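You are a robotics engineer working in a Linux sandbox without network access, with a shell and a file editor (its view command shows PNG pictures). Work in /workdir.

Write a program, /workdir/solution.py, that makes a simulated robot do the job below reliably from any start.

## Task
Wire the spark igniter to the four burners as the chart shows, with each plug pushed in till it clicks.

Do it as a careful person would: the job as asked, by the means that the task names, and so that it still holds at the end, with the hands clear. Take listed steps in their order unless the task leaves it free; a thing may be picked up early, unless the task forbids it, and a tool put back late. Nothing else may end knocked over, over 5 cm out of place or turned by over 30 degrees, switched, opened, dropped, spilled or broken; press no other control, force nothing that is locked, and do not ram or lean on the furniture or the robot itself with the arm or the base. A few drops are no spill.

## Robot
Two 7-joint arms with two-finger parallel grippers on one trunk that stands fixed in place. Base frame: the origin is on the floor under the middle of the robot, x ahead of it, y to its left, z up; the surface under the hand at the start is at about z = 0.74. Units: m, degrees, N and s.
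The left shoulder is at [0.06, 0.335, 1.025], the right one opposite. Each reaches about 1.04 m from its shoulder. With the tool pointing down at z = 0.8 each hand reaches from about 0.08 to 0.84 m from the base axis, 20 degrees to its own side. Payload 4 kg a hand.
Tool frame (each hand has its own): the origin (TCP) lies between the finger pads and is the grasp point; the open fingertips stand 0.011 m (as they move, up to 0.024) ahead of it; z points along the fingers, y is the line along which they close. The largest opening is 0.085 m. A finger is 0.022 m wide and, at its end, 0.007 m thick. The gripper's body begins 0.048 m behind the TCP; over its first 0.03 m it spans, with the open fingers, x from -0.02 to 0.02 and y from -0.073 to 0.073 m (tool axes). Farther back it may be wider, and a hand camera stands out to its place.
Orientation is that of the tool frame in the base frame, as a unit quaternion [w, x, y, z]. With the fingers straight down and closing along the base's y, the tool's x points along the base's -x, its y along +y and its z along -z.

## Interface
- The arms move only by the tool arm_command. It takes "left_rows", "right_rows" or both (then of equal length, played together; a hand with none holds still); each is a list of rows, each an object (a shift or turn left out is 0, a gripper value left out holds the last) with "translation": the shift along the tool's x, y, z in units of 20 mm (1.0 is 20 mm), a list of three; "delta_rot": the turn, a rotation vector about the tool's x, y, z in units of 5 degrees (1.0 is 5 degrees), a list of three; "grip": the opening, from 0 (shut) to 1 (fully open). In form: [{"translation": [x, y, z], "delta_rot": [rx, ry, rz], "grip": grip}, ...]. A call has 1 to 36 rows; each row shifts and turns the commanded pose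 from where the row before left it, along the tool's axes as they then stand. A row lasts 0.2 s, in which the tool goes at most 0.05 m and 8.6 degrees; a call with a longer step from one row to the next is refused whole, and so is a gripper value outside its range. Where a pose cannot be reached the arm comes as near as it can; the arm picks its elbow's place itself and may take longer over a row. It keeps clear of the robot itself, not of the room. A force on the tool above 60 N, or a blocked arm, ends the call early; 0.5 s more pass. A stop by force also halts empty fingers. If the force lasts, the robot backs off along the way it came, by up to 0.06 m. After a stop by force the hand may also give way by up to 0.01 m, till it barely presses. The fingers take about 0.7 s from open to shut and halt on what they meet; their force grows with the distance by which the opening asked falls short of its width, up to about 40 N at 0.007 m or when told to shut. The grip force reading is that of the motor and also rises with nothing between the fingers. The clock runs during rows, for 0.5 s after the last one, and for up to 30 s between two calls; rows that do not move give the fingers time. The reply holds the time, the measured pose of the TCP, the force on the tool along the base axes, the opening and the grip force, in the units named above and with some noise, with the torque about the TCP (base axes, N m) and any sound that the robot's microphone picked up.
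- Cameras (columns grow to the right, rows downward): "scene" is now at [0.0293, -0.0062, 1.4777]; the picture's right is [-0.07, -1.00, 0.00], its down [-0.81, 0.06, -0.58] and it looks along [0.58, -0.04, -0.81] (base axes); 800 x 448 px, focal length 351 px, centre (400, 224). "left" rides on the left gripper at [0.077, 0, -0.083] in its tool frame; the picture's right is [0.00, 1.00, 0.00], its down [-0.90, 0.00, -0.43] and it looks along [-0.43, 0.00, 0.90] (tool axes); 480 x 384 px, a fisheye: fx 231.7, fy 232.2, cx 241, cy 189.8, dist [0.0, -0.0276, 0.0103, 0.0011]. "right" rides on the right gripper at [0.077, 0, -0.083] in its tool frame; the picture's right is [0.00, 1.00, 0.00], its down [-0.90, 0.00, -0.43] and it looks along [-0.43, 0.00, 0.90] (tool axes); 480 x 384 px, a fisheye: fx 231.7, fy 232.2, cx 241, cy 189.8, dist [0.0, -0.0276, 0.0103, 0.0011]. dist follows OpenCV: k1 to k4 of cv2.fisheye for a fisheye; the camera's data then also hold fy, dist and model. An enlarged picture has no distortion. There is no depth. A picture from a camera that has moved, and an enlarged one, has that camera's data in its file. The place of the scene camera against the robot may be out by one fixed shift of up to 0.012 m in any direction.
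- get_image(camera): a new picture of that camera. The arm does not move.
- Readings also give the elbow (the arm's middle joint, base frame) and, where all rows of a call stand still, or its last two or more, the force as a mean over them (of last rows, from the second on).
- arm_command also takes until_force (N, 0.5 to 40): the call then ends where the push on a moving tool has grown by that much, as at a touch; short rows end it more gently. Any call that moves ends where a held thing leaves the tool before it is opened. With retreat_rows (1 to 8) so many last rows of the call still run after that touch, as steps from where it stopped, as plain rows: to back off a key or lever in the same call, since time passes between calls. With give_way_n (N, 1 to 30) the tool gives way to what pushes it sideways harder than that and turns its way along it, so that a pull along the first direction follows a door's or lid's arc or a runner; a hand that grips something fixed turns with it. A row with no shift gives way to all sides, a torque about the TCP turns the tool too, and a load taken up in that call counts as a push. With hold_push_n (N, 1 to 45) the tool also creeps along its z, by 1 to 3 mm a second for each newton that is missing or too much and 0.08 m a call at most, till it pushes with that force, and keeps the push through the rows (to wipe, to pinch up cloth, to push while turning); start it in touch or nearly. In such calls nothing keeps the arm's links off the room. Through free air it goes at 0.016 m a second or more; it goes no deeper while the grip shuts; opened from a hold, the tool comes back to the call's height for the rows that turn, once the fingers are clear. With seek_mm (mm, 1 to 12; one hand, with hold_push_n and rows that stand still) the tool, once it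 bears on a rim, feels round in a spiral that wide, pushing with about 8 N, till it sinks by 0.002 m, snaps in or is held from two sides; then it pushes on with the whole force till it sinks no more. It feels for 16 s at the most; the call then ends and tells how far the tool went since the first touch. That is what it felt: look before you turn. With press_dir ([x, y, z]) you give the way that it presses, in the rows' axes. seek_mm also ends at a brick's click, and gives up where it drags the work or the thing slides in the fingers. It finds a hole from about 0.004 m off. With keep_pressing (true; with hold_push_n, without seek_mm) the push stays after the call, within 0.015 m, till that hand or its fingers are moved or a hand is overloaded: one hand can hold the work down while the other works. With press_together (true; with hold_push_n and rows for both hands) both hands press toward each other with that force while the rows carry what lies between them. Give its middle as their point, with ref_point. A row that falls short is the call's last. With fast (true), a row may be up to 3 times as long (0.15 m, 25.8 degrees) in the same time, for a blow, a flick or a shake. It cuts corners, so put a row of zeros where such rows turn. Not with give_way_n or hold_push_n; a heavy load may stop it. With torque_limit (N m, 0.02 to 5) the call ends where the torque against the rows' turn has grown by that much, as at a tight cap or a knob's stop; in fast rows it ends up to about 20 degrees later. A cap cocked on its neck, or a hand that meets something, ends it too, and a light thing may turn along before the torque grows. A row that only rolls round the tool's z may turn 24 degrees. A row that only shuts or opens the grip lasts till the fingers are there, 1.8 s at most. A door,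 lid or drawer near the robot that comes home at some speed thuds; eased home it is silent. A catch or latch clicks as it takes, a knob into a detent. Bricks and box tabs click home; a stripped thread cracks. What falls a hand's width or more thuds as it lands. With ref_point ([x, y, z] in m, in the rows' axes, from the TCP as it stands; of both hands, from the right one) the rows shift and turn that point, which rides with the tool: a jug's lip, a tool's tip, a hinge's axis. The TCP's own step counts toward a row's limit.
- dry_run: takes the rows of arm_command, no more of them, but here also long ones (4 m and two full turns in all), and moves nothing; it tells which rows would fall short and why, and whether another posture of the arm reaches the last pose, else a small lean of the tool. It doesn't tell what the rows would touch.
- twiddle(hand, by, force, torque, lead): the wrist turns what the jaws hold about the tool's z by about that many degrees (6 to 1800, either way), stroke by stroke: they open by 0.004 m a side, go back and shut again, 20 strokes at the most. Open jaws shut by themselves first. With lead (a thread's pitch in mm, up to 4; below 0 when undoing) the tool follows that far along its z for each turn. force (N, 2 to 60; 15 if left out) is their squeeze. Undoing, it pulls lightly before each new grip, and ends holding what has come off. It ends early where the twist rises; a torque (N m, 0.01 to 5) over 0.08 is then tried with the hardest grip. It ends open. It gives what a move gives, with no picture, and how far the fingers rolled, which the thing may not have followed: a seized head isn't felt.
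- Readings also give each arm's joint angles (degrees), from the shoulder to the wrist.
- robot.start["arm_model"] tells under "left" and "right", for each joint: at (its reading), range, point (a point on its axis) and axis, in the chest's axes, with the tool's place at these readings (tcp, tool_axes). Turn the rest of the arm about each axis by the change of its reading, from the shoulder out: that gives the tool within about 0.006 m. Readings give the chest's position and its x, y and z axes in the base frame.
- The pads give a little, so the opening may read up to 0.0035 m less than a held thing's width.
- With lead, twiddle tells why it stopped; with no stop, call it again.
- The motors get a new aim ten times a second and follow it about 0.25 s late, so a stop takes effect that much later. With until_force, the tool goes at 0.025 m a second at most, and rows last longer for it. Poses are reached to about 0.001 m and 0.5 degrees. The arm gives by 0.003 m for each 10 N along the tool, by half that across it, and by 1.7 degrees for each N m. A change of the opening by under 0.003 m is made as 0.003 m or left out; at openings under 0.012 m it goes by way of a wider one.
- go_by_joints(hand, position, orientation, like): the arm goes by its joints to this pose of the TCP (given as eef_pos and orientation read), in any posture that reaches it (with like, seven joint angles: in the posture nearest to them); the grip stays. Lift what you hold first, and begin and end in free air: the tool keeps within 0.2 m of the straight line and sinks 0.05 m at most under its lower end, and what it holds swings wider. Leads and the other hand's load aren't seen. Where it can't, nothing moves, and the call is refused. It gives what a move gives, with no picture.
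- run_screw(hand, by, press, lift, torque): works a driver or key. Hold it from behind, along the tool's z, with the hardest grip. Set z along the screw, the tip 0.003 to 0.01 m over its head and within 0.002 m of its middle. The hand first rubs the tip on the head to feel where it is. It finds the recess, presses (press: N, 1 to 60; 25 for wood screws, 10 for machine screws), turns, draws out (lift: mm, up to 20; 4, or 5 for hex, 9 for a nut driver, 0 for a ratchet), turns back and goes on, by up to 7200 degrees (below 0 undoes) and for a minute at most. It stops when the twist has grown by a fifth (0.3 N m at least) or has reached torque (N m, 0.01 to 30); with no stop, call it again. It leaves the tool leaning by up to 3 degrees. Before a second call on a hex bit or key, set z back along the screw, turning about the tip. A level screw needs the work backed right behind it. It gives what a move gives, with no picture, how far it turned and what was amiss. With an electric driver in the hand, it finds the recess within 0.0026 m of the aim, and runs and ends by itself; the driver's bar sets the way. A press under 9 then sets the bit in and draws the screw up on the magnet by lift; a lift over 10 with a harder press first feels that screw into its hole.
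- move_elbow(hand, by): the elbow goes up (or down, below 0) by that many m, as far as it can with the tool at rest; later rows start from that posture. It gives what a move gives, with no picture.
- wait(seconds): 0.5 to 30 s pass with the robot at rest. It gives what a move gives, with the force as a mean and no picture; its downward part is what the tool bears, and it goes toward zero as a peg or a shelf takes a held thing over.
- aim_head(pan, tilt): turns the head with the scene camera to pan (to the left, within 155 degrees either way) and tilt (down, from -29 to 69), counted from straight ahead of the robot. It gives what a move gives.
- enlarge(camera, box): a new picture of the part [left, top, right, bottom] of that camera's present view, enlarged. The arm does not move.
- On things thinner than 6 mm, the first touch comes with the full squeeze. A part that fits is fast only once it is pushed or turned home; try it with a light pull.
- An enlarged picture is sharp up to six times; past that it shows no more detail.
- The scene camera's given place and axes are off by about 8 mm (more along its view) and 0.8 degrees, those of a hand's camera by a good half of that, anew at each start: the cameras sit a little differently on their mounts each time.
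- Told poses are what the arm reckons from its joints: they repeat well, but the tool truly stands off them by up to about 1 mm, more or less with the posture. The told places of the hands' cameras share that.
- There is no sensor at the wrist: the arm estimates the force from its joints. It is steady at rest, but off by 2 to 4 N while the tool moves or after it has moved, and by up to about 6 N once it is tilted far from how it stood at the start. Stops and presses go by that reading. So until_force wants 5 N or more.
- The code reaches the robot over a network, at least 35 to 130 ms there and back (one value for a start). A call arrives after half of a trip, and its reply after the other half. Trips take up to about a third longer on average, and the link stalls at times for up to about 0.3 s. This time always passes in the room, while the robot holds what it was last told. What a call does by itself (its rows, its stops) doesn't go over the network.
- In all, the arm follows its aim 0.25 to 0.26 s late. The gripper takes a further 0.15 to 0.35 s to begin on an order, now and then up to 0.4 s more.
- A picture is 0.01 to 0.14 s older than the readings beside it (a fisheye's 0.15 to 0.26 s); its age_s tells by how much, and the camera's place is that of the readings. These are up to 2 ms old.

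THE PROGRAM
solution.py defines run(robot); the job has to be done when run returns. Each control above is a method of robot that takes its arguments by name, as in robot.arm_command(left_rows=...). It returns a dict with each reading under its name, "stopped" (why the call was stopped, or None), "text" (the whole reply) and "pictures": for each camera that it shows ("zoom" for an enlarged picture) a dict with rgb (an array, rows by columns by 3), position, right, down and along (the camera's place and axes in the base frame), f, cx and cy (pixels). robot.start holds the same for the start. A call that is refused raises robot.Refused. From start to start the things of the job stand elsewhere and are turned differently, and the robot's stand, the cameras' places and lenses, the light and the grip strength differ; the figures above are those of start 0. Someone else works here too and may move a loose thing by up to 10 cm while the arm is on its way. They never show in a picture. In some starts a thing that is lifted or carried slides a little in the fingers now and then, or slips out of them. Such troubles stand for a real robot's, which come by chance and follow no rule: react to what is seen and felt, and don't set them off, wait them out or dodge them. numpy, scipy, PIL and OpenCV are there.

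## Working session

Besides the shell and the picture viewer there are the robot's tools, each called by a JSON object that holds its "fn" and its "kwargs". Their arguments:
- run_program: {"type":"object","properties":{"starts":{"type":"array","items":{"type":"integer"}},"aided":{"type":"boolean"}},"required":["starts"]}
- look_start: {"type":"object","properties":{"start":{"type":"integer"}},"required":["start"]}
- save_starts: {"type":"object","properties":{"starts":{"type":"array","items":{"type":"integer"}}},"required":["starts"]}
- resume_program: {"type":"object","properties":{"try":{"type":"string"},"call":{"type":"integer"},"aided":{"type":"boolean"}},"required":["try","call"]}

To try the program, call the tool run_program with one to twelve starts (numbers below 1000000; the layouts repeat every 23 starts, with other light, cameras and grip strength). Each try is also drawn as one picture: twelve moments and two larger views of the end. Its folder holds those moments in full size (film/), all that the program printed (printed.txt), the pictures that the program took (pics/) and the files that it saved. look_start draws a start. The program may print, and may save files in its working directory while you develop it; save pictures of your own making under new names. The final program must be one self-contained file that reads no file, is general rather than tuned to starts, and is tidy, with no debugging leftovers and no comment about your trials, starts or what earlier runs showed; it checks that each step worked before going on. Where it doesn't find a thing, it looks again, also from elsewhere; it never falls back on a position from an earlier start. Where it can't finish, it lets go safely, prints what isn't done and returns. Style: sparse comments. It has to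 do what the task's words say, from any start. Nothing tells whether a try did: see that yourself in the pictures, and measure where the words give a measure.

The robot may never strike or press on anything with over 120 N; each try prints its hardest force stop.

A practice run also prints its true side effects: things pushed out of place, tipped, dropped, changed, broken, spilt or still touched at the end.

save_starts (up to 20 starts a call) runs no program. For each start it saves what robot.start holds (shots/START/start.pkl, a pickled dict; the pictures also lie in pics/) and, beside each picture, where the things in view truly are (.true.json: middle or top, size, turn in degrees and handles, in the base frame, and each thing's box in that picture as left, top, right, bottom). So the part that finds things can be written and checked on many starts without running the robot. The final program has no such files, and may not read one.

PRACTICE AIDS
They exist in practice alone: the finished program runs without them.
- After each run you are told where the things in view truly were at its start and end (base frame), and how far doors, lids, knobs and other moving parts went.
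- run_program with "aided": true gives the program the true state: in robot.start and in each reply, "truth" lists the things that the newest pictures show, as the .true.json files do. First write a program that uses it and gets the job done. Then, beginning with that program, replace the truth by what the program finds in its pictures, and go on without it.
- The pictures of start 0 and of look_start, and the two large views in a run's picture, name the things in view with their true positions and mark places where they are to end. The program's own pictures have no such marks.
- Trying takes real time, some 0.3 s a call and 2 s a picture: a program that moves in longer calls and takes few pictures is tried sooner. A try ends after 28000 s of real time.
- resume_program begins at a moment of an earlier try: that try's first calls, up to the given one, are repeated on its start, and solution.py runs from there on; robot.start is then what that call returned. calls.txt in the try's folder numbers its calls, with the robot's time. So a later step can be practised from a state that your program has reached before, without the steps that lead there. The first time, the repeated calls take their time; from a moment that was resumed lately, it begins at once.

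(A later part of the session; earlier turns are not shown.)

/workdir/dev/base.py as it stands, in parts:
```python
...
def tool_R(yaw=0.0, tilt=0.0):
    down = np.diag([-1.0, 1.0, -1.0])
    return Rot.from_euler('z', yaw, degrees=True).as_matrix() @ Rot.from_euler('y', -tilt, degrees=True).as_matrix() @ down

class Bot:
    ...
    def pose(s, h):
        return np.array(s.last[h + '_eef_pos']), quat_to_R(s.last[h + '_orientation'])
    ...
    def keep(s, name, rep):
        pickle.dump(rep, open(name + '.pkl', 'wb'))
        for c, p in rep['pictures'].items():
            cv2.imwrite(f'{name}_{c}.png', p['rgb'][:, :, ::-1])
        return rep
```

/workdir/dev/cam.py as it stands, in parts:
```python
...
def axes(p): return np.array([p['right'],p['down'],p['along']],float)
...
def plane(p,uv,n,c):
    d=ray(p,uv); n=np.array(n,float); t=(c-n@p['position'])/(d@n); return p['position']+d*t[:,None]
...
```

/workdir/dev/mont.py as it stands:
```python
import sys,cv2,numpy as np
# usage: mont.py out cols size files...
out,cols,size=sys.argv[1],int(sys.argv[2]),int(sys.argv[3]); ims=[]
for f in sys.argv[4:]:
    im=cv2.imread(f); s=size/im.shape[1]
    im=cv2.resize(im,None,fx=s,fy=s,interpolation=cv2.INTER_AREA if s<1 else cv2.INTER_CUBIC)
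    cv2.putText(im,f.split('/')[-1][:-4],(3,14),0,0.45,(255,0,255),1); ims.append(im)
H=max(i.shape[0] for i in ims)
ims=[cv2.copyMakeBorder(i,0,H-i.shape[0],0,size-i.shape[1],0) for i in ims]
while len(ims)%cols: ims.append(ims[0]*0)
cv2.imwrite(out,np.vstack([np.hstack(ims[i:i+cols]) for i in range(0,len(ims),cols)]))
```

View /workdir/v/b.png

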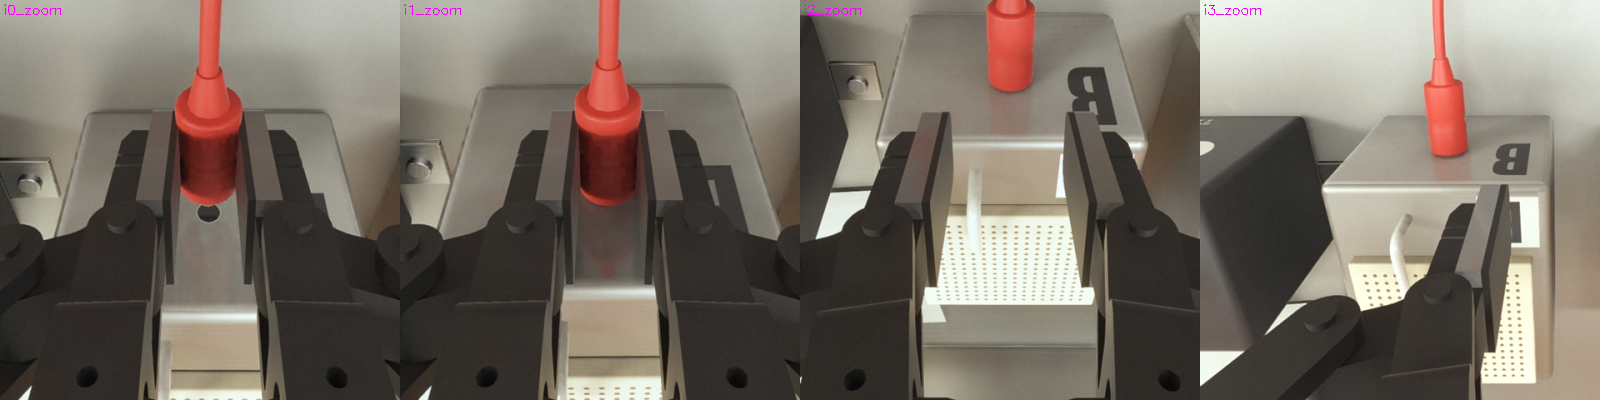

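```bash
cd /workdir/dev; cat > e5.py <<'EOF'
def run(robot):
    b = Bot(robot)
    rows = {}
    for h, y in (('left', 0.45), ('right', -0.45)):
        p, R = b.pose(h)
        rows[h + '_rows'] = b.rows(p, R, np.array([0.33, y, 1.08]), tool_R(), n=12)
    b.last = robot.arm_command(**rows)
    robot.aim_head(pan=0, tilt=45)
    r = b.keep('s', robot.get_image(camera='scene'))
    f = r['pictures']['scene']['f']
    b.keep('z1', robot.enlarge(camera='scene', box=[400 - 0.5 * f, 224 - 0.42 * f, 400 + 0.5 * f, 224 + 0.14 * f]))
    b.keep('z2', robot.enlarge(camera='scene', box=[400 - 0.68 * f, 224 - 0.16 * f, 400 + 0.68 * f, 224 + 0.60 * f]))
EOF
cat base.py e5.py > ../solution.py
```

```text
(no output)
```

{"fn": "run_program", "kwargs": {"starts": [0,1,2,3,4,5,6,7,8,9,10,11], "aided": true}}

```text
start 0: the program ran to its end; ended at 6 s after 5 calls; force stops 0; side effects: none; picture: runs/008_start0/film.png
truly, at the start (base frame, m): red ignition lead middle [0.499, 0.109, 0.743]; red plug middle [0.646, 0.035, 0.748], turned -93.0 degrees; red plug middle [0.603, 0.159, 0.748], turned -106.0 degrees; yellow ignition lead middle [0.417, -0.037, 0.743]; yellow plug middle [0.508, 0.076, 0.748], turned -67.0 degrees; yellow plug middle [0.561, -0.053, 0.748], turned -67.0 degrees; blue ignition lead middle [0.52, 0.236, 0.744]; blue plug middle [0.662, 0.246, 0.748], turned -57.0 degrees; blue plug middle [0.593, 0.365, 0.748], turned -57.0 degrees; green ignition lead middle [0.421, -0.21, 0.743]; green plug middle [0.543, -0.131, 0.748], turned -86.0 degrees; green plug middle [0.553, -0.271, 0.748], turned -86.0 degrees
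truly, at the end (base frame, m): red ignition lead middle [0.499, 0.109, 0.743]; red plug middle [0.646, 0.035, 0.748], turned -93.0 degrees; red plug middle [0.603, 0.159, 0.748], turned -106.0 degrees; yellow ignition lead middle [0.417, -0.037, 0.743]; yellow plug middle [0.508, 0.076, 0.748], turned -67.0 degrees; yellow plug middle [0.561, -0.053, 0.748], turned -67.0 degrees; blue ignition lead middle [0.52, 0.236, 0.744]; blue plug middle [0.662, 0.246, 0.748], turned -57.0 degrees; blue plug middle [0.593, 0.365, 0.748], turned -57.0 degrees; green ignition lead middle [0.421, -0.21, 0.743]; green plug middle [0.543, -0.131, 0.748], turned -86.0 degrees; green plug middle [0.553, -0.271, 0.748], turned -86.0 degrees

start 1: the program ran to its end; ended at 6 s after 5 calls; force stops 0; side effects: none; picture: runs/008_start1/film.png
truly, at the start (base frame, m): red ignition lead middle [0.424, 0.087, 0.743]; red plug middle [0.51, -0.03, 0.748], turned -115.0 degrees; red plug middle [0.569, 0.097, 0.748], turned -115.0 degrees; yellow ignition lead middle [0.403, -0.188, 0.743]; yellow plug middle [0.499, -0.079, 0.748], turned -70.0 degrees; yellow plug middle [0.546, -0.211, 0.748], turned -70.0 degrees; blue ignition lead middle [0.461, 0.318, 0.743]; blue plug middle [0.534, 0.192, 0.748], turned -121.0 degrees; blue plug middle [0.606, 0.311, 0.748], turned -121.0 degrees; green ignition lead middle [0.474, -0.36, 0.743]; green plug middle [0.58, -0.261, 0.748], turned -76.0 degrees; green plug middle [0.615, -0.397, 0.748], turned -76.0 degrees
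truly, at the end (base frame, m): red ignition lead middle [0.424, 0.087, 0.743]; red plug middle [0.51, -0.03, 0.748], turned -115.0 degrees; red plug middle [0.569, 0.097, 0.748], turned -115.0 degrees; yellow ignition lead middle [0.403, -0.188, 0.743]; yellow plug middle [0.499, -0.079, 0.748], turned -70.0 degrees; yellow plug middle [0.546, -0.211, 0.748], turned -70.0 degrees; blue ignition lead middle [0.461, 0.318, 0.743]; blue plug middle [0.534, 0.192, 0.748], turned -121.0 degrees; blue plug middle [0.606, 0.311, 0.748], turned -121.0 degrees; green ignition lead middle [0.474, -0.36, 0.743]; green plug middle [0.58, -0.261, 0.748], turned -76.0 degrees; green plug middle [0.615, -0.397, 0.748], turned -76.0 degrees

start 2: the program ran to its end; ended at 6 s after 5 calls; force stops 0; side effects: none; picture: runs/008_start2/film.png
truly, at the start (base frame, m): red ignition lead middle [0.457, 0.015, 0.744]; red plug middle [0.554, -0.089, 0.748], turned -107.0 degrees; red plug middle [0.601, 0.041, 0.748], turned -107.0 degrees; yellow ignition lead middle [0.394, -0.091, 0.743]; yellow plug middle [0.506, 0.004, 0.748], turned -75.0 degrees; yellow plug middle [0.531, -0.133, 0.748], turned -80.0 degrees; blue ignition lead middle [0.348, 0.112, 0.743]; blue plug middle [0.493, 0.113, 0.748], turned -60.0 degrees; blue plug middle [0.425, 0.235, 0.748], turned -61.0 degrees; green ignition lead middle [0.452, -0.21, 0.743]; green plug middle [0.608, -0.194, 0.748], turned -123.0 degrees; green plug middle [0.531, -0.311, 0.748], turned -123.0 degrees
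truly, at the end (base frame, m): red ignition lead middle [0.457, 0.015, 0.744]; red plug middle [0.554, -0.089, 0.748], turned -107.0 degrees; red plug middle [0.601, 0.041, 0.748], turned -107.0 degrees; yellow ignition lead middle [0.394, -0.091, 0.743]; yellow plug middle [0.506, 0.004, 0.748], turned -75.0 degrees; yellow plug middle [0.531, -0.133, 0.748], turned -80.0 degrees; blue ignition lead middle [0.348, 0.112, 0.743]; blue plug middle [0.493, 0.113, 0.748], turned -60.0 degrees; blue plug middle [0.425, 0.235, 0.748], turned -61.0 degrees; green ignition lead middle [0.452, -0.21, 0.743]; green plug middle [0.608, -0.194, 0.748], turned -123.0 degrees; green plug middle [0.531, -0.311, 0.748], turned -123.0 degrees

start 3: the program ran to its end; ended at 6 s after 5 calls; force stops 0; side effects: none; picture: runs/008_start3/film.png
truly, at the start (base frame, m): red ignition lead middle [0.342, 0.076, 0.745]; red plug middle [0.454, -0.018, 0.749], turned -102.0 degrees; red plug middle [0.481, 0.119, 0.748], turned -101.0 degrees; yellow ignition lead middle [0.428, -0.044, 0.744]; yellow plug middle [0.538, 0.051, 0.748], turned -79.0 degrees; yellow plug middle [0.566, -0.088, 0.748], turned -79.0 degrees; blue ignition lead middle [0.409, 0.245, 0.743]; blue plug middle [0.543, 0.189, 0.748], turned -84.0 degrees; blue plug middle [0.528, 0.328, 0.748], turned -84.0 degrees; green ignition lead middle [0.306, -0.07, 0.743]; green plug middle [0.451, -0.07, 0.748], turned -116.0 degrees; green plug middle [0.384, -0.193, 0.748], turned -119.0 degrees
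truly, at the end (base frame, m): red ignition lead middle [0.342, 0.076, 0.745]; red plug middle [0.454, -0.018, 0.749], turned -102.0 degrees; red plug middle [0.481, 0.119, 0.748], turned -101.0 degrees; yellow ignition lead middle [0.428, -0.044, 0.744]; yellow plug middle [0.538, 0.051, 0.748], turned -79.0 degrees; yellow plug middle [0.566, -0.088, 0.748], turned -79.0 degrees; blue ignition lead middle [0.409, 0.245, 0.743]; blue plug middle [0.543, 0.189, 0.748], turned -84.0 degrees; blue plug middle [0.528, 0.328, 0.748], turned -84.0 degrees; green ignition lead middle [0.306, -0.07, 0.743]; green plug middle [0.451, -0.07, 0.748], turned -116.0 degrees; green plug middle [0.384, -0.193, 0.748], turned -119.0 degrees

start 4: the program ran to its end; ended at 5 s after 5 calls; force stops 0; side effects: none; picture: runs/008_start4/film.png
truly, at the start (base frame, m): red ignition lead middle [0.435, -0.007, 0.743]; red plug middle [0.567, -0.068, 0.748], turned -86.0 degrees; red plug middle [0.557, 0.072, 0.748], turned -86.0 degrees; yellow ignition lead middle [0.507, -0.215, 0.743]; yellow plug middle [0.607, -0.11, 0.748], turned -72.0 degrees; yellow plug middle [0.65, -0.243, 0.748], turned -72.0 degrees; blue ignition lead middle [0.426, 0.224, 0.743]; blue plug middle [0.533, 0.125, 0.748], turned -104.0 degrees; blue plug middle [0.566, 0.261, 0.748], turned -104.0 degrees; green ignition lead middle [0.335, -0.231, 0.742]; green plug middle [0.403, -0.103, 0.748], turned -57.0 degrees; green plug middle [0.479, -0.22, 0.748], turned -56.0 degrees
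truly, at the end (base frame, m): red ignition lead middle [0.435, -0.007, 0.743]; red plug middle [0.567, -0.068, 0.748], turned -86.0 degrees; red plug middle [0.557, 0.072, 0.748], turned -86.0 degrees; yellow ignition lead middle [0.507, -0.215, 0.743]; yellow plug middle [0.607, -0.11, 0.748], turned -72.0 degrees; yellow plug middle [0.65, -0.243, 0.748], turned -72.0 degrees; blue ignition lead middle [0.426, 0.224, 0.743]; blue plug middle [0.533, 0.125, 0.748], turned -104.0 degrees; blue plug middle [0.566, 0.261, 0.748], turned -104.0 degrees; green ignition lead middle [0.335, -0.231, 0.742]; green plug middle [0.403, -0.103, 0.748], turned -57.0 degrees; green plug middle [0.479, -0.22, 0.748], turned -56.0 degrees

start 5: the program ran to its end; ended at 5 s after 5 calls; force stops 0; side effects: none; picture: runs/008_start5/film.png
truly, at the start (base frame, m): red ignition lead middle [0.425, 0.178, 0.743]; red plug middle [0.534, 0.083, 0.748], turned -102.0 degrees; red plug middle [0.564, 0.219, 0.748], turned -102.0 degrees; yellow ignition lead middle [0.407, -0.038, 0.743]; yellow plug middle [0.531, 0.037, 0.748], turned -88.0 degrees; yellow plug middle [0.537, -0.103, 0.748], turned -88.0 degrees; blue ignition lead middle [0.499, 0.448, 0.743]; blue plug middle [0.591, 0.335, 0.748], turned -112.0 degrees; blue plug middle [0.644, 0.465, 0.748], turned -112.0 degrees; green ignition lead middle [0.448, -0.1, 0.744]; green plug middle [0.584, -0.046, 0.748], turned -98.0 degrees; green plug middle [0.564, -0.186, 0.748], turned -98.0 degrees
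truly, at the end (base frame, m): red ignition lead middle [0.425, 0.178, 0.743]; red plug middle [0.534, 0.083, 0.748], turned -102.0 degrees; red plug middle [0.564, 0.219, 0.748], turned -102.0 degrees; yellow ignition lead middle [0.407, -0.038, 0.743]; yellow plug middle [0.531, 0.037, 0.748], turned -88.0 degrees; yellow plug middle [0.537, -0.103, 0.748], turned -88.0 degrees; blue ignition lead middle [0.499, 0.448, 0.743]; blue plug middle [0.591, 0.335, 0.748], turned -112.0 degrees; blue plug middle [0.644, 0.465, 0.748], turned -112.0 degrees; green ignition lead middle [0.448, -0.1, 0.744]; green plug middle [0.584, -0.046, 0.748], turned -98.0 degrees; green plug middle [0.564, -0.186, 0.748], turned -98.0 degrees

start 6: the program ran to its end; ended at 6 s after 5 calls; force stops 0; side effects: none; picture: runs/008_start6/film.png
truly, at the start (base frame, m): red ignition lead middle [0.501, 0.111, 0.744]; red plug middle [0.608, 0.023, 0.748], turned -105.0 degrees; red plug middle [0.645, 0.158, 0.748], turned -105.0 degrees; yellow ignition lead middle [0.513, 0.014, 0.743]; yellow plug middle [0.631, 0.098, 0.748], turned -84.0 degrees; yellow plug middle [0.647, -0.041, 0.748], turned -84.0 degrees; blue ignition lead middle [0.426, 0.287, 0.743]; blue plug middle [0.531, 0.185, 0.748], turned -105.0 degrees; blue plug middle [0.568, 0.32, 0.748], turned -105.0 degrees; green ignition lead middle [0.474, -0.221, 0.743]; green plug middle [0.601, -0.15, 0.748], turned -90.0 degrees; green plug middle [0.602, -0.29, 0.748], turned -90.0 degrees
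truly, at the end (base frame, m): red ignition lead middle [0.501, 0.111, 0.744]; red plug middle [0.608, 0.023, 0.748], turned -105.0 degrees; red plug middle [0.645, 0.158, 0.748], turned -105.0 degrees; yellow ignition lead middle [0.513, 0.014, 0.743]; yellow plug middle [0.631, 0.098, 0.748], turned -84.0 degrees; yellow plug middle [0.647, -0.041, 0.748], turned -84.0 degrees; blue ignition lead middle [0.426, 0.287, 0.743]; blue plug middle [0.531, 0.185, 0.748], turned -105.0 degrees; blue plug middle [0.568, 0.32, 0.748], turned -105.0 degrees; green ignition lead middle [0.474, -0.221, 0.743]; green plug middle [0.601, -0.15, 0.748], turned -90.0 degrees; green plug middle [0.602, -0.29, 0.748], turned -90.0 degrees

start 7: the program ran to its end; ended at 6 s after 5 calls; force stops 0; side effects: none; picture: runs/008_start7/film.png
truly, at the start (base frame, m): red ignition lead middle [0.416, 0.081, 0.743]; red plug middle [0.516, -0.025, 0.748], turned -108.0 degrees; red plug middle [0.559, 0.109, 0.748], turned -108.0 degrees; yellow ignition lead middle [0.409, -0.211, 0.743]; yellow plug middle [0.469, -0.078, 0.748], turned -54.0 degrees; yellow plug middle [0.553, -0.191, 0.748], turned -53.0 degrees; blue ignition lead middle [0.302, 0.048, 0.744]; blue plug middle [0.446, 0.068, 0.748], turned -53.0 degrees; blue plug middle [0.362, 0.18, 0.748], turned -54.0 degrees; green ignition lead middle [0.336, -0.204, 0.744]; green plug middle [0.476, -0.178, 0.748], turned -108.0 degrees; green plug middle [0.44, -0.301, 0.748], turned -101.0 degrees; wiring chart middle [0.861, -0.104, 0.873], turned -93.0 degrees
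truly, at the end (base frame, m): red ignition lead middle [0.416, 0.081, 0.743]; red plug middle [0.516, -0.025, 0.748], turned -108.0 degrees; red plug middle [0.559, 0.109, 0.748], turned -108.0 degrees; yellow ignition lead middle [0.409, -0.211, 0.743]; yellow plug middle [0.469, -0.078, 0.748], turned -54.0 degrees; yellow plug middle [0.553, -0.191, 0.748], turned -53.0 degrees; blue ignition lead middle [0.302, 0.048, 0.744]; blue plug middle [0.446, 0.068, 0.748], turned -53.0 degrees; blue plug middle [0.362, 0.18, 0.748], turned -54.0 degrees; green ignition lead middle [0.336, -0.204, 0.744]; green plug middle [0.476, -0.178, 0.748], turned -108.0 degrees; green plug middle [0.44, -0.301, 0.748], turned -101.0 degrees

start 8: the program ran to its end; ended at 5 s after 5 calls; force stops 0; side effects: none; picture: runs/008_start8/film.png
truly, at the start (base frame, m): red ignition lead middle [0.462, 0.093, 0.745]; red plug middle [0.595, 0.026, 0.748], turned -89.0 degrees; red plug middle [0.581, 0.162, 0.748], turned -92.0 degrees; yellow ignition lead middle [0.497, -0.115, 0.743]; yellow plug middle [0.616, -0.032, 0.748], turned -84.0 degrees; yellow plug middle [0.631, -0.171, 0.748], turned -84.0 degrees; blue ignition lead middle [0.481, 0.243, 0.744]; blue plug middle [0.623, 0.26, 0.748], turned -58.0 degrees; blue plug middle [0.546, 0.375, 0.748], turned -54.0 degrees; green ignition lead middle [0.595, -0.336, 0.743]; green plug middle [0.713, -0.251, 0.748], turned -83.0 degrees; green plug middle [0.73, -0.39, 0.748], turned -83.0 degrees
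truly, at the end (base frame, m): red ignition lead middle [0.462, 0.093, 0.745]; red plug middle [0.595, 0.026, 0.748], turned -89.0 degrees; red plug middle [0.581, 0.162, 0.748], turned -92.0 degrees; yellow ignition lead middle [0.497, -0.115, 0.743]; yellow plug middle [0.616, -0.032, 0.748], turned -84.0 degrees; yellow plug middle [0.631, -0.171, 0.748], turned -84.0 degrees; blue ignition lead middle [0.481, 0.243, 0.744]; blue plug middle [0.623, 0.26, 0.748], turned -58.0 degrees; blue plug middle [0.546, 0.375, 0.748], turned -54.0 degrees; green ignition lead middle [0.595, -0.336, 0.743]; green plug middle [0.713, -0.251, 0.748], turned -83.0 degrees; green plug middle [0.73, -0.39, 0.748], turned -83.0 degrees

start 9: the program ran to its end; ended at 7 s after 5 calls; force stops 0; side effects: none; picture: runs/008_start9/film.png
truly, at the start (base frame, m): red ignition lead middle [0.336, -0.002, 0.744]; red plug middle [0.443, -0.101, 0.748], turned -102.0 degrees; red plug middle [0.476, 0.04, 0.748], turned -103.0 degrees; yellow ignition lead middle [0.412, -0.155, 0.743]; yellow plug middle [0.547, -0.1, 0.748], turned -97.0 degrees; yellow plug middle [0.53, -0.239, 0.748], turned -97.0 degrees; blue ignition lead middle [0.279, 0.103, 0.743]; blue plug middle [0.387, 0.003, 0.748], turned -107.0 degrees; blue plug middle [0.417, 0.138, 0.748], turned -105.0 degrees; green ignition lead middle [0.358, -0.355, 0.743]; green plug middle [0.503, -0.353, 0.748], turned -118.0 degrees; green plug middle [0.437, -0.477, 0.748], turned -118.0 degrees
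truly, at the end (base frame, m): red ignition lead middle [0.336, -0.002, 0.744]; red plug middle [0.443, -0.101, 0.748], turned -102.0 degrees; red plug middle [0.476, 0.04, 0.748], turned -103.0 degrees; yellow ignition lead middle [0.412, -0.155, 0.743]; yellow plug middle [0.547, -0.1, 0.748], turned -97.0 degrees; yellow plug middle [0.53, -0.239, 0.748], turned -97.0 degrees; blue ignition lead middle [0.279, 0.103, 0.743]; blue plug middle [0.387, 0.003, 0.748], turned -107.0 degrees; blue plug middle [0.417, 0.138, 0.748], turned -105.0 degrees; green ignition lead middle [0.358, -0.355, 0.743]; green plug middle [0.503, -0.353, 0.748], turned -118.0 degrees; green plug middle [0.437, -0.477, 0.748], turned -118.0 degrees

start 10: the program ran to its end; ended at 5 s after 5 calls; force stops 0; side effects: none; picture: runs/008_start10/film.png
truly, at the start (base frame, m): red ignition lead middle [0.495, 0.025, 0.743]; red plug middle [0.629, -0.029, 0.748], turned -83.0 degrees; red plug middle [0.612, 0.11, 0.748], turned -83.0 degrees; yellow ignition lead middle [0.525, -0.132, 0.743]; yellow plug middle [0.657, -0.072, 0.748], turned -94.0 degrees; yellow plug middle [0.647, -0.211, 0.748], turned -94.0 degrees; blue ignition lead middle [0.549, 0.311, 0.743]; blue plug middle [0.639, 0.197, 0.748], turned -113.0 degrees; blue plug middle [0.693, 0.326, 0.748], turned -113.0 degrees; green ignition lead middle [0.428, -0.287, 0.743]; green plug middle [0.571, -0.26, 0.748], turned -108.0 degrees; green plug middle [0.528, -0.393, 0.748], turned -108.0 degrees
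truly, at the end (base frame, m): red ignition lead middle [0.495, 0.025, 0.743]; red plug middle [0.629, -0.029, 0.748], turned -83.0 degrees; red plug middle [0.612, 0.11, 0.748], turned -83.0 degrees; yellow ignition lead middle [0.525, -0.132, 0.743]; yellow plug middle [0.657, -0.072, 0.748], turned -94.0 degrees; yellow plug middle [0.647, -0.211, 0.748], turned -94.0 degrees; blue ignition lead middle [0.549, 0.311, 0.743]; blue plug middle [0.639, 0.197, 0.748], turned -113.0 degrees; blue plug middle [0.693, 0.326, 0.748], turned -113.0 degrees; green ignition lead middle [0.428, -0.287, 0.743]; green plug middle [0.571, -0.26, 0.748], turned -108.0 degrees; green plug middle [0.528, -0.393, 0.748], turned -108.0 degrees

start 11: the program ran to its end; ended at 6 s after 5 calls; force stops 0; side effects: none; picture: runs/008_start11/film.png
truly, at the start (base frame, m): red ignition lead middle [0.456, 0.005, 0.743]; red plug middle [0.558, -0.099, 0.748], turned -107.0 degrees; red plug middle [0.598, 0.035, 0.748], turned -107.0 degrees; yellow ignition lead middle [0.543, -0.137, 0.744]; yellow plug middle [0.614, -0.014, 0.748], turned -60.0 degrees; yellow plug middle [0.684, -0.136, 0.748], turned -60.0 degrees; blue ignition lead middle [0.388, 0.2, 0.742]; blue plug middle [0.512, 0.126, 0.748], turned -92.0 degrees; blue plug middle [0.518, 0.264, 0.748], turned -92.0 degrees; green ignition lead middle [0.424, -0.337, 0.743]; green plug middle [0.506, -0.216, 0.748], turned -63.0 degrees; green plug middle [0.57, -0.341, 0.748], turned -63.0 degrees
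truly, at the end (base frame, m): red ignition lead middle [0.456, 0.005, 0.743]; red plug middle [0.558, -0.099, 0.748], turned -107.0 degrees; red plug middle [0.598, 0.035, 0.748], turned -107.0 degrees; yellow ignition lead middle [0.543, -0.137, 0.744]; yellow plug middle [0.614, -0.014, 0.748], turned -60.0 degrees; yellow plug middle [0.684, -0.136, 0.748], turned -60.0 degrees; blue ignition lead middle [0.388, 0.2, 0.742]; blue plug middle [0.512, 0.126, 0.748], turned -92.0 degrees; blue plug middle [0.518, 0.264, 0.748], turned -92.0 degrees; green ignition lead middle [0.424, -0.337, 0.743]; green plug middle [0.506, -0.216, 0.748], turned -63.0 degrees; green plug middle [0.57, -0.341, 0.748], turned -63.0 degrees
```

```bash
cd /workdir/runs; python3 ../dev/mont.py ../v/a.png 3 600 008_start{0,2,3,4,7,8,9,10,11}/z1_zoom.png; python3 ../dev/mont.py ../v/b.png 2 800 008_start{0,3,7,9}/z2_zoom.png
```

```text
(no output)
```

View /workdir/v/a.png

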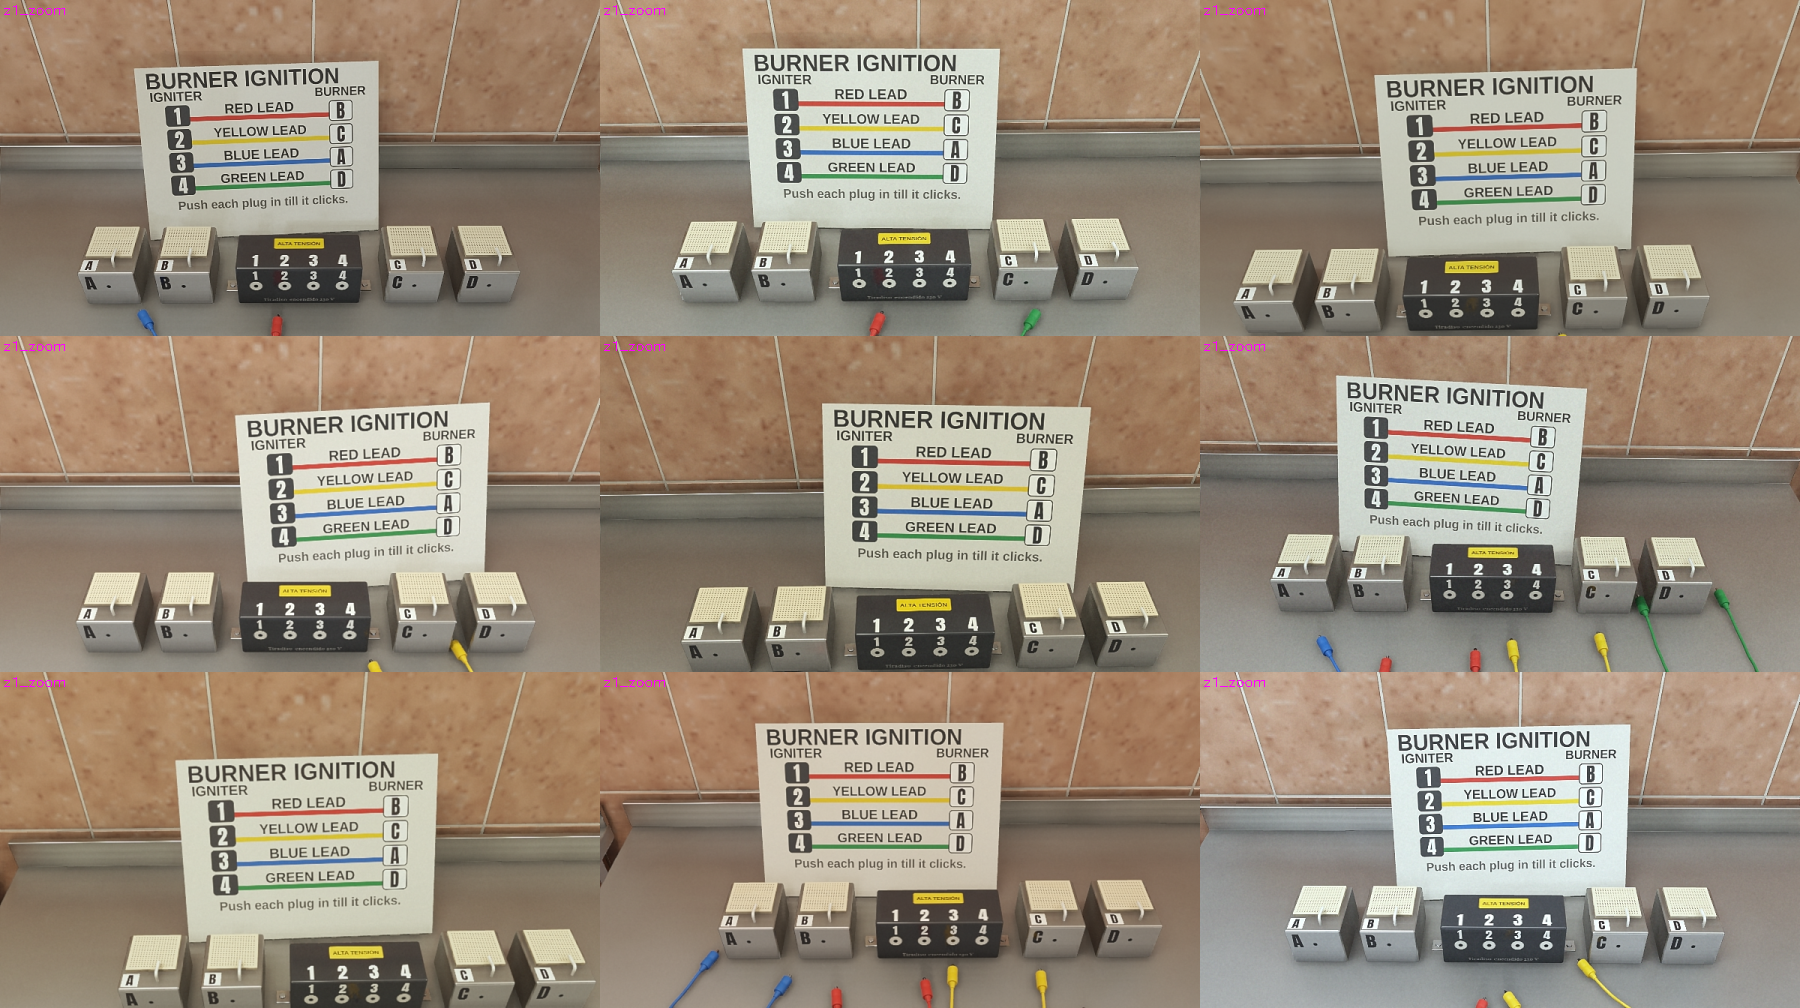

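View /workdir/v/b.png

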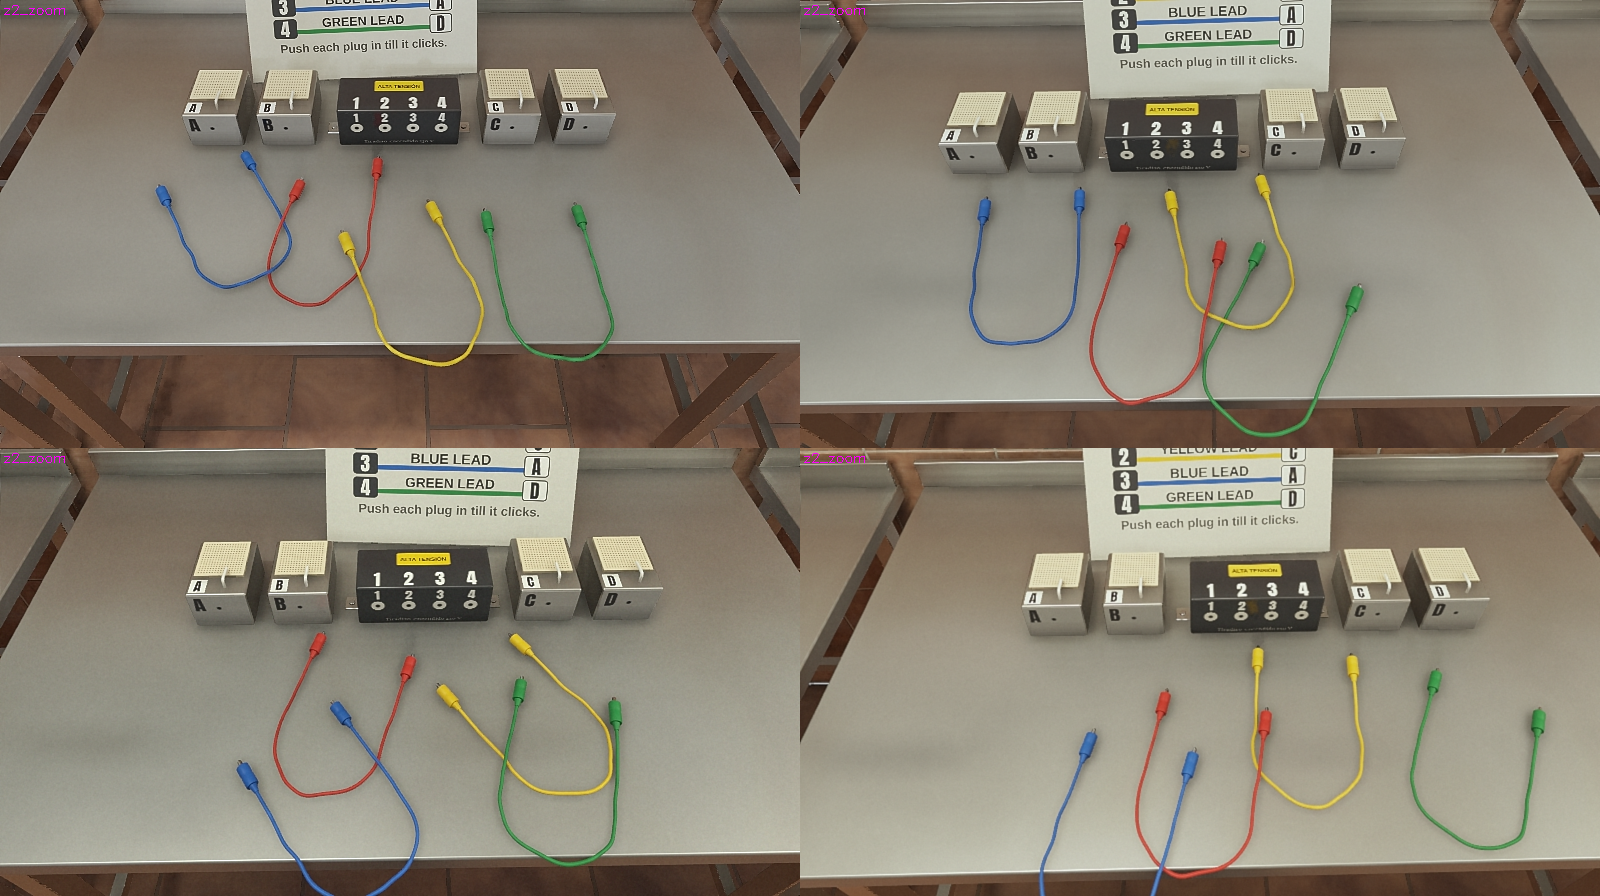

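```bash
cd /workdir/dev; cat > p1_geom.py <<'EOF'
"""Wire the spark igniter to the four burners as the chart shows."""
import itertools

import cv2
import numpy as np
from scipy import ndimage
from scipy.optimize import least_squares, linear_sum_assignment
from scipy.spatial.transform import Rotation

UP = np.array([0.0, 0.0, 1.0])
TABLE = 0.74
SOCKET_HEIGHT = 0.044
SOCKET_PITCH = 0.046
HOLE_RADIUS = 0.003
BOX_HEIGHT = 0.075
BOX_DEPTH = 0.13
PLUG_RADIUS = 0.008
PLUG_HALF = 0.015
PLUG_TIP = 0.025
CORD_RADIUS = 0.0022
HUES = {'red': 3.0, 'yellow': 49.0, 'green': 130.0, 'blue': 216.0}


class Trouble(Exception):
    """A step did not work; the caller looks again and retries."""


def unit(v):
    return v / np.linalg.norm(v)


def wrap(degrees):
    return (degrees + 180.0) % 360.0 - 180.0


def heading(yaw, pitch=0.0):
    a, b = np.radians(yaw), np.radians(pitch)
    return np.array([np.cos(a) * np.cos(b), np.sin(a) * np.cos(b), np.sin(b)])


def yaw_of(v):
    return float(np.degrees(np.arctan2(v[1], v[0])))


def tool_axes(yaw=0.0, tilt=0.0):
    """Fingers down and leaning ahead by tilt, with the camera behind them."""
    return Rotation.from_euler('ZY', [yaw, -tilt], degrees=True).as_matrix() @ np.diag([-1.0, 1.0, -1.0])


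class View:
    """A picture with its camera; fix is a correction (shift, turn) in the camera's axes."""

    def __init__(self, picture, fix=None):
        self.picture = picture
        self.rgb = picture['rgb']
        self.focal = np.array([picture['f'], picture.get('fy', picture['f'])], float)
        self.centre = np.array([picture['cx'], picture['cy']], float)
        self.dist = picture['dist'] if picture.get('model') == 'fisheye' else None
        self.told = np.array([picture['right'], picture['down'], picture['along']], float)
        self.correct(np.zeros(6) if fix is None else fix)

    def correct(self, fix):
        self.position = np.array(self.picture['position'], float) + fix[:3] @ self.told
        self.axes = Rotation.from_rotvec(fix[3:]).as_matrix() @ self.told
        return self

    def project(self, points):
        c = (np.asarray(points) - self.position) @ self.axes.T
        if self.dist is None:
            scale = 1.0 / np.maximum(c[..., 2], 1e-4)
        else:
            r = np.hypot(c[..., 0], c[..., 1]) + 1e-12
            t = np.arctan2(r, c[..., 2])
            scale = t * (1 + sum(k * t ** (2 * i + 2) for i, k in enumerate(self.dist))) / r
        return self.centre + self.focal * c[..., :2] * scale[..., None]

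    def meet(self, pixels, point, normal):
        """Where the rays of an undistorted picture meet a plane."""
        xy = (np.asarray(pixels, float) - self.centre) / self.focal
        rays = xy @ self.axes[:2] + self.axes[2]
        return self.position + rays * (((point - self.position) @ normal) / (rays @ normal))[..., None]

    def sample(self, image, points, outside=0.0):
        uv = self.project(points).astype(np.float32)
        grid = uv.reshape(-1, uv.shape[-2], 2) if uv.ndim > 2 else uv[None]
        out = cv2.remap(image, grid[..., 0], grid[..., 1], cv2.INTER_LINEAR, borderValue=(outside,) * 3)
        return out.reshape(uv.shape[:-1] + image.shape[2:])

    def grey(self):
        return cv2.cvtColor(self.rgb, cv2.COLOR_RGB2GRAY).astype(np.float32)


def lattice(origin, u, v, us, vs):
    """Points of a plane, rows along v and columns along u."""
    return origin + us[None, :, None] * u + vs[:, None, None] * v


def circle(radius, side, count=12):
    a = np.arange(count) * 2 * np.pi / count
    return radius * (np.cos(a)[:, None] * side + np.sin(a)[:, None] * UP)


EOF
cat > p2_rack.py <<'EOF'
# ---------------------------------------------------------------- sockets and chart

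def hole_response(view, grey, points, side, ringed):
    """How much each point of an upright face looks like a socket: dark, with light all round it."""
    def around(radius):
        return np.array([view.sample(grey, points + d, np.nan) for d in circle(radius, side, 8)])
    light = np.sort(around(0.0068), axis=0)[1]
    score = light - view.sample(grey, points, np.nan)
    if ringed:
        score = np.minimum(score, light - np.median(around(0.015), axis=0))
    return np.nan_to_num(score / (light + 10), nan=-1.0)


def find_igniter(view, around, span, height):
    """The middle of the four ringed sockets and the yaw of their row, or None."""
    step = 0.001
    xs, ys = np.arange(-span[0], span[0], step), np.arange(-span[1], span[1], step)
    origin = np.array([around[0], around[1], height])
    points = lattice(origin, np.array([0, 1.0, 0]), np.array([1.0, 0, 0]), ys, xs)
    score = hole_response(view, view.grey(), points, np.array([0, 1.0, 0]), True)
    score = ndimage.maximum_filter(score, 3)
    best = (0.0, None, None)
    for yaw, scale in itertools.product(np.arange(-20, 20.1, 1.0), (0.97, 1.0, 1.03)):
        shifts = np.rint(np.outer(np.arange(4) - 1.5, heading(yaw + 90)[:2]) * SOCKET_PITCH * scale / step).astype(int)
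        four = np.array([np.roll(score, -s, (0, 1)) for s in shifts])
        total = four.mean(0) + four.min(0)
        i = np.unravel_index(total.argmax(), total.shape)
        if total[i] > best[0]:
            best = (total[i], points[i], yaw)
    return best[1:] if best[0] > 0.45 else None


def hole_centre(view, guess, side, reach, ringed=False):
    """The pixel of the round dark hole near guess, or None."""
    step = 0.00025
    grey = view.grey()
    coarse = np.arange(-reach, reach + 1e-6, 2 * step)
    points = lattice(guess, side, UP, coarse, coarse)
    score = cv2.GaussianBlur(hole_response(view, grey, points, side, ringed), (0, 0), 1.5)
    i = np.unravel_index(score.argmax(), score.shape)
    if score[i] < 0.2:
        return None
    centre, fine = points[i], np.arange(-0.0065, 0.00651, step)
    radius = np.hypot(*np.meshgrid(fine, fine))
    for _ in range(3):
        points = lattice(centre, side, UP, fine, fine)
        patch = view.sample(grey, points, np.nan)
        if np.isnan(patch).any():
            return None
        light, dark = np.median(patch[(radius > 0.005) & (radius < 0.0065)]), np.percentile(patch[radius < 0.003], 10)
        weight = np.clip((light - patch) / max(light - dark, 1.0) * 2 - 0.5, 0, 1)
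        spill = weight[(radius > 0.005) & (radius < 0.0065)].mean()
        weight[radius > 0.005] = 0
        if weight.sum() < 1:
            return None
        centre = (points * weight[..., None]).sum((0, 1)) / weight.sum()
    size = np.sqrt(weight.sum() / np.pi) * step
    return view.project(centre) if spill < 0.1 and 0.6 < size / HOLE_RADIUS < 1.3 else None


def find_burners(view, middle, yaw):
    """The burners' sockets, from left to right along the igniter's row."""
    side, step = heading(yaw + 90), 0.0005
    along, heights = np.arange(-0.45, 0.45, step), np.arange(-0.01, 0.01, step)
    points = lattice(middle, side, UP, along, heights)
    grey = view.grey()
    score = hole_response(view, grey, points, side, False)
    wide = np.min([view.sample(grey, points + d) for r in (0.009, 0.012) for d in circle(r, side, 16)], axis=0)
    score = np.minimum(score, 1 - view.sample(grey, points) / (wide + 1))
    score[:, abs(along) < 0.12] = -1
    found = []
    while len(found) < 4 and score.max() > 0.15:
        i = np.unravel_index(score.argmax(), score.shape)
        found.append(points[i])
        score[:, abs(along - along[i[1]]) < 0.08] = -1
    return sorted(found, key=lambda p: -p @ side)


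def glyph(patch, seed, light=False):
    """The printed sign nearest to the seed pixel, scaled to a standard size."""
    patch = patch.max() - patch if light else patch
    level = (np.percentile(patch, 3) + np.percentile(patch, 75)) / 2
    _, labels, stats, centres = cv2.connectedComponentsWithStats((patch < level).astype(np.uint8))
    rows, columns = patch.shape
    whole = [i for i, (x, y, w, h, area) in enumerate(stats)
             if i and x and y and x + w < columns and y + h < rows and h > 0.3 * rows and area > 0.25 * w * h]
    if not whole:
        raise Trouble('a sign cannot be read')
    x, y, w, h, _ = stats[min(whole, key=lambda i: np.linalg.norm(centres[i] - seed))]
    sign = cv2.GaussianBlur(cv2.resize(patch[y:y + h, x:x + w], (24, 40), interpolation=cv2.INTER_AREA), (0, 0), 0.8)
    return unit((sign - sign.mean()).ravel())


def face_sign(view, centre, yaw, half, light=False):
    us, vs = np.arange(-half[0], half[0], 0.0004), np.arange(-half[1], half[1], 0.0004)
    patch = view.sample(view.grey(), lattice(centre, heading(yaw - 90), -UP, us, vs))
    return glyph(patch, np.array(patch.shape[::-1]) / 2, light)


def pair_signs(wanted, found):
    """For each sign of the chart, the index of the like sign on the parts."""
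    likeness = np.array(wanted) @ np.array(found).T
    rows, columns = linear_sum_assignment(-likeness)
    if likeness[rows, columns].min() < 0.5:
        raise Trouble('the signs on the chart and on the parts do not match')
    return list(columns)


def hue_masks(rgb, least=0.45):
    hsv = cv2.cvtColor(cv2.GaussianBlur(rgb.astype(np.float32) / 255, (0, 0), 0.7), cv2.COLOR_RGB2HSV)
    widths = {'red': 11, 'yellow': 14, 'green': 40, 'blue': 28}
    return {colour: (abs(wrap(hsv[..., 0] - hue)) < widths[colour]) & (hsv[..., 1] > least) & (hsv[..., 2] > 0.15)
            for colour, hue in HUES.items()}


def chart_lines(view):
    """The chart's coloured lines from the top down, as (colour, left end, right end) in pixels."""
    options = {}
    for colour, mask in hue_masks(view.rgb).items():
        count, labels, stats, _ = cv2.connectedComponentsWithStats(mask.astype(np.uint8))
        options[colour] = []
        for i in np.flatnonzero(stats[1:, 2] > 30) + 1:
            points = np.argwhere(labels == i)[:, ::-1].astype(float)
            spread, ways = np.linalg.eigh(np.cov(points.T))
            half = ways[:, 1] * np.sign(ways[0, 1]) * np.sqrt(3 * spread[1])
            if spread[1] > 200 * spread[0] and abs(half[1]) < 0.5 * half[0]:
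                options[colour].append((colour, points.mean(0) - half, points.mean(0) + half))
    for lines in itertools.product(*options.values()):
        lines = sorted(lines, key=lambda line: line[1][1])
        lengths = np.array([np.linalg.norm(b - a) for _, a, b in lines])
        gaps = np.linalg.norm(np.diff([a + b for _, a, b in lines], axis=0), axis=1) / 2
        if lengths.min() > 0.8 * lengths.max() and gaps.min() > 0.7 * gaps.max() and gaps.max() < 0.3 * lengths.min():
            return lines
    raise Trouble('the chart is not in view')


def chart_rows(view):
    """For each line of the chart: its colour, the number at its left end and the letter at its right end."""
    lines = chart_lines(view)
    flat = np.float32([(x, 100 + 60 * row) for row in range(4) for x in (100, 500)])
    to_flat, _ = cv2.findHomography(np.float32([end for line in lines for end in line[1:]]), flat)
    sheet = cv2.warpPerspective(view.grey(), to_flat, (600, 380), flags=cv2.INTER_CUBIC)
    rows = []
    for row, (colour, _, _) in enumerate(lines):
        strip = sheet[62 + 60 * row:122 + 60 * row]
        rows.append((colour, glyph(strip[:, 42:92], (25, 30), light=True), glyph(strip[:, 508:558], (25, 30))))
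    return rows


EOF
cat > t1.py <<'EOF'
import sys,glob,time,pickle
exec(open('p1_geom.py').read()+open('p2_rack.py').read())
np.set_printoptions(precision=3,suppress=True,linewidth=200)
def load(f): return list(pickle.load(open(f,'rb'))['pictures'].values())[0]
sheets=[]
for s in range(12):
    D=f'../runs/008_start{s}/'
    v=View(load(D+'z2.pkl')); t=time.time()
    r=find_igniter(v,(0.7,0),(0.22,0.35),0.784)
    print(s,r,round(time.time()-t,2),end=' ')
    b=find_burners(v,*r); print(np.array([(p-r[0])@heading(r[1]+90) for p in b]),np.array([(p-r[0])[2] for p in b]))
    v=View(load(D+'z1.pkl'))
    lines=chart_lines(v)
    flat = np.float32([(x, 100 + 60 * row) for row in range(4) for x in (100, 500)])
    H,_=cv2.findHomography(np.float32([e for l in lines for e in l[1:]]),flat)
    sh=cv2.warpPerspective(v.rgb,H,(600,380))
    us,vs=np.arange(-0.38,0.38,0.00063333),np.arange(-0.05,0.05,0.00063333)
    face=v.sample(v.rgb,lattice(r[0],heading(r[1]-90),-UP,us,vs))[:,:1200]
    if s in (0,4): sheets.append(np.vstack([np.hstack([sh,sh]),face]))
cv2.imwrite('../v/a.png',np.vstack(sheets)[:,:,::-1])
EOF
python3 t1.py
```

```text
0 (array([0.675, 0.002, 0.784]), np.float64(-1.0)) 0.49 [ 0.306  0.184 -0.18  -0.297] [-0.007 -0.005  0.004  0.007]
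1 (array([ 0.637, -0.038,  0.784]), np.float64(-1.0)) 0.48 [ 0.31   0.186 -0.184 -0.302] [-0.003 -0.002  0.003  0.005]
2 (array([ 0.679, -0.007,  0.784]), np.float64(0.0)) 0.49 [ 0.318  0.193 -0.192 -0.319] [-0.001 -0.001  0.003  0.005]
3 (array([0.617, 0.045, 0.784]), np.float64(1.0)) 0.51 [ 0.307  0.186 -0.189 -0.312] [ 0.003  0.003  0.    -0.   ]
4 (array([ 0.649, -0.008,  0.784]), np.float64(0.0)) 0.51 [ 0.306  0.186 -0.186 -0.306] [0.002 0.001 0.001 0.001]
5 (array([0.641, 0.06 , 0.784]), np.float64(0.0)) 0.45 [ 0.307  0.187 -0.187 -0.306] [-0.004 -0.001  0.004  0.005]
6 (array([ 0.695, -0.002,  0.784]), np.float64(-2.0)) 0.5 [ 0.313  0.189 -0.183 -0.302] [-0.01  -0.006  0.006  0.01 ]
7 (array([ 0.613, -0.036,  0.784]), np.float64(0.0)) 0.55 [ 0.317  0.191 -0.19  -0.313] [-0.007 -0.004  0.006  0.008]
8 (array([0.734, 0.015, 0.784]), np.float64(-1.0)) 0.56 [ 0.316  0.192 -0.19  -0.31 ] [-0.003 -0.001  0.002  0.004]
9 (array([ 0.591, -0.086,  0.784]), np.float64(1.0)) 0.61 [ 0.306  0.186 -0.183 -0.303] [-0.    -0.     0.001  0.002]
10 (array([ 0.71 , -0.063,  0.784]), np.float64(0.0)) 0.57 [ 0.309  0.189 -0.186 -0.308] [-0.002 -0.     0.002  0.003]
11 (array([ 0.702, -0.008,  0.784]), np.float64(-1.0)) 0.62 [ 0.308  0.189 -0.181 -0.302] [-0.002 -0.     0.002  0.004]
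```

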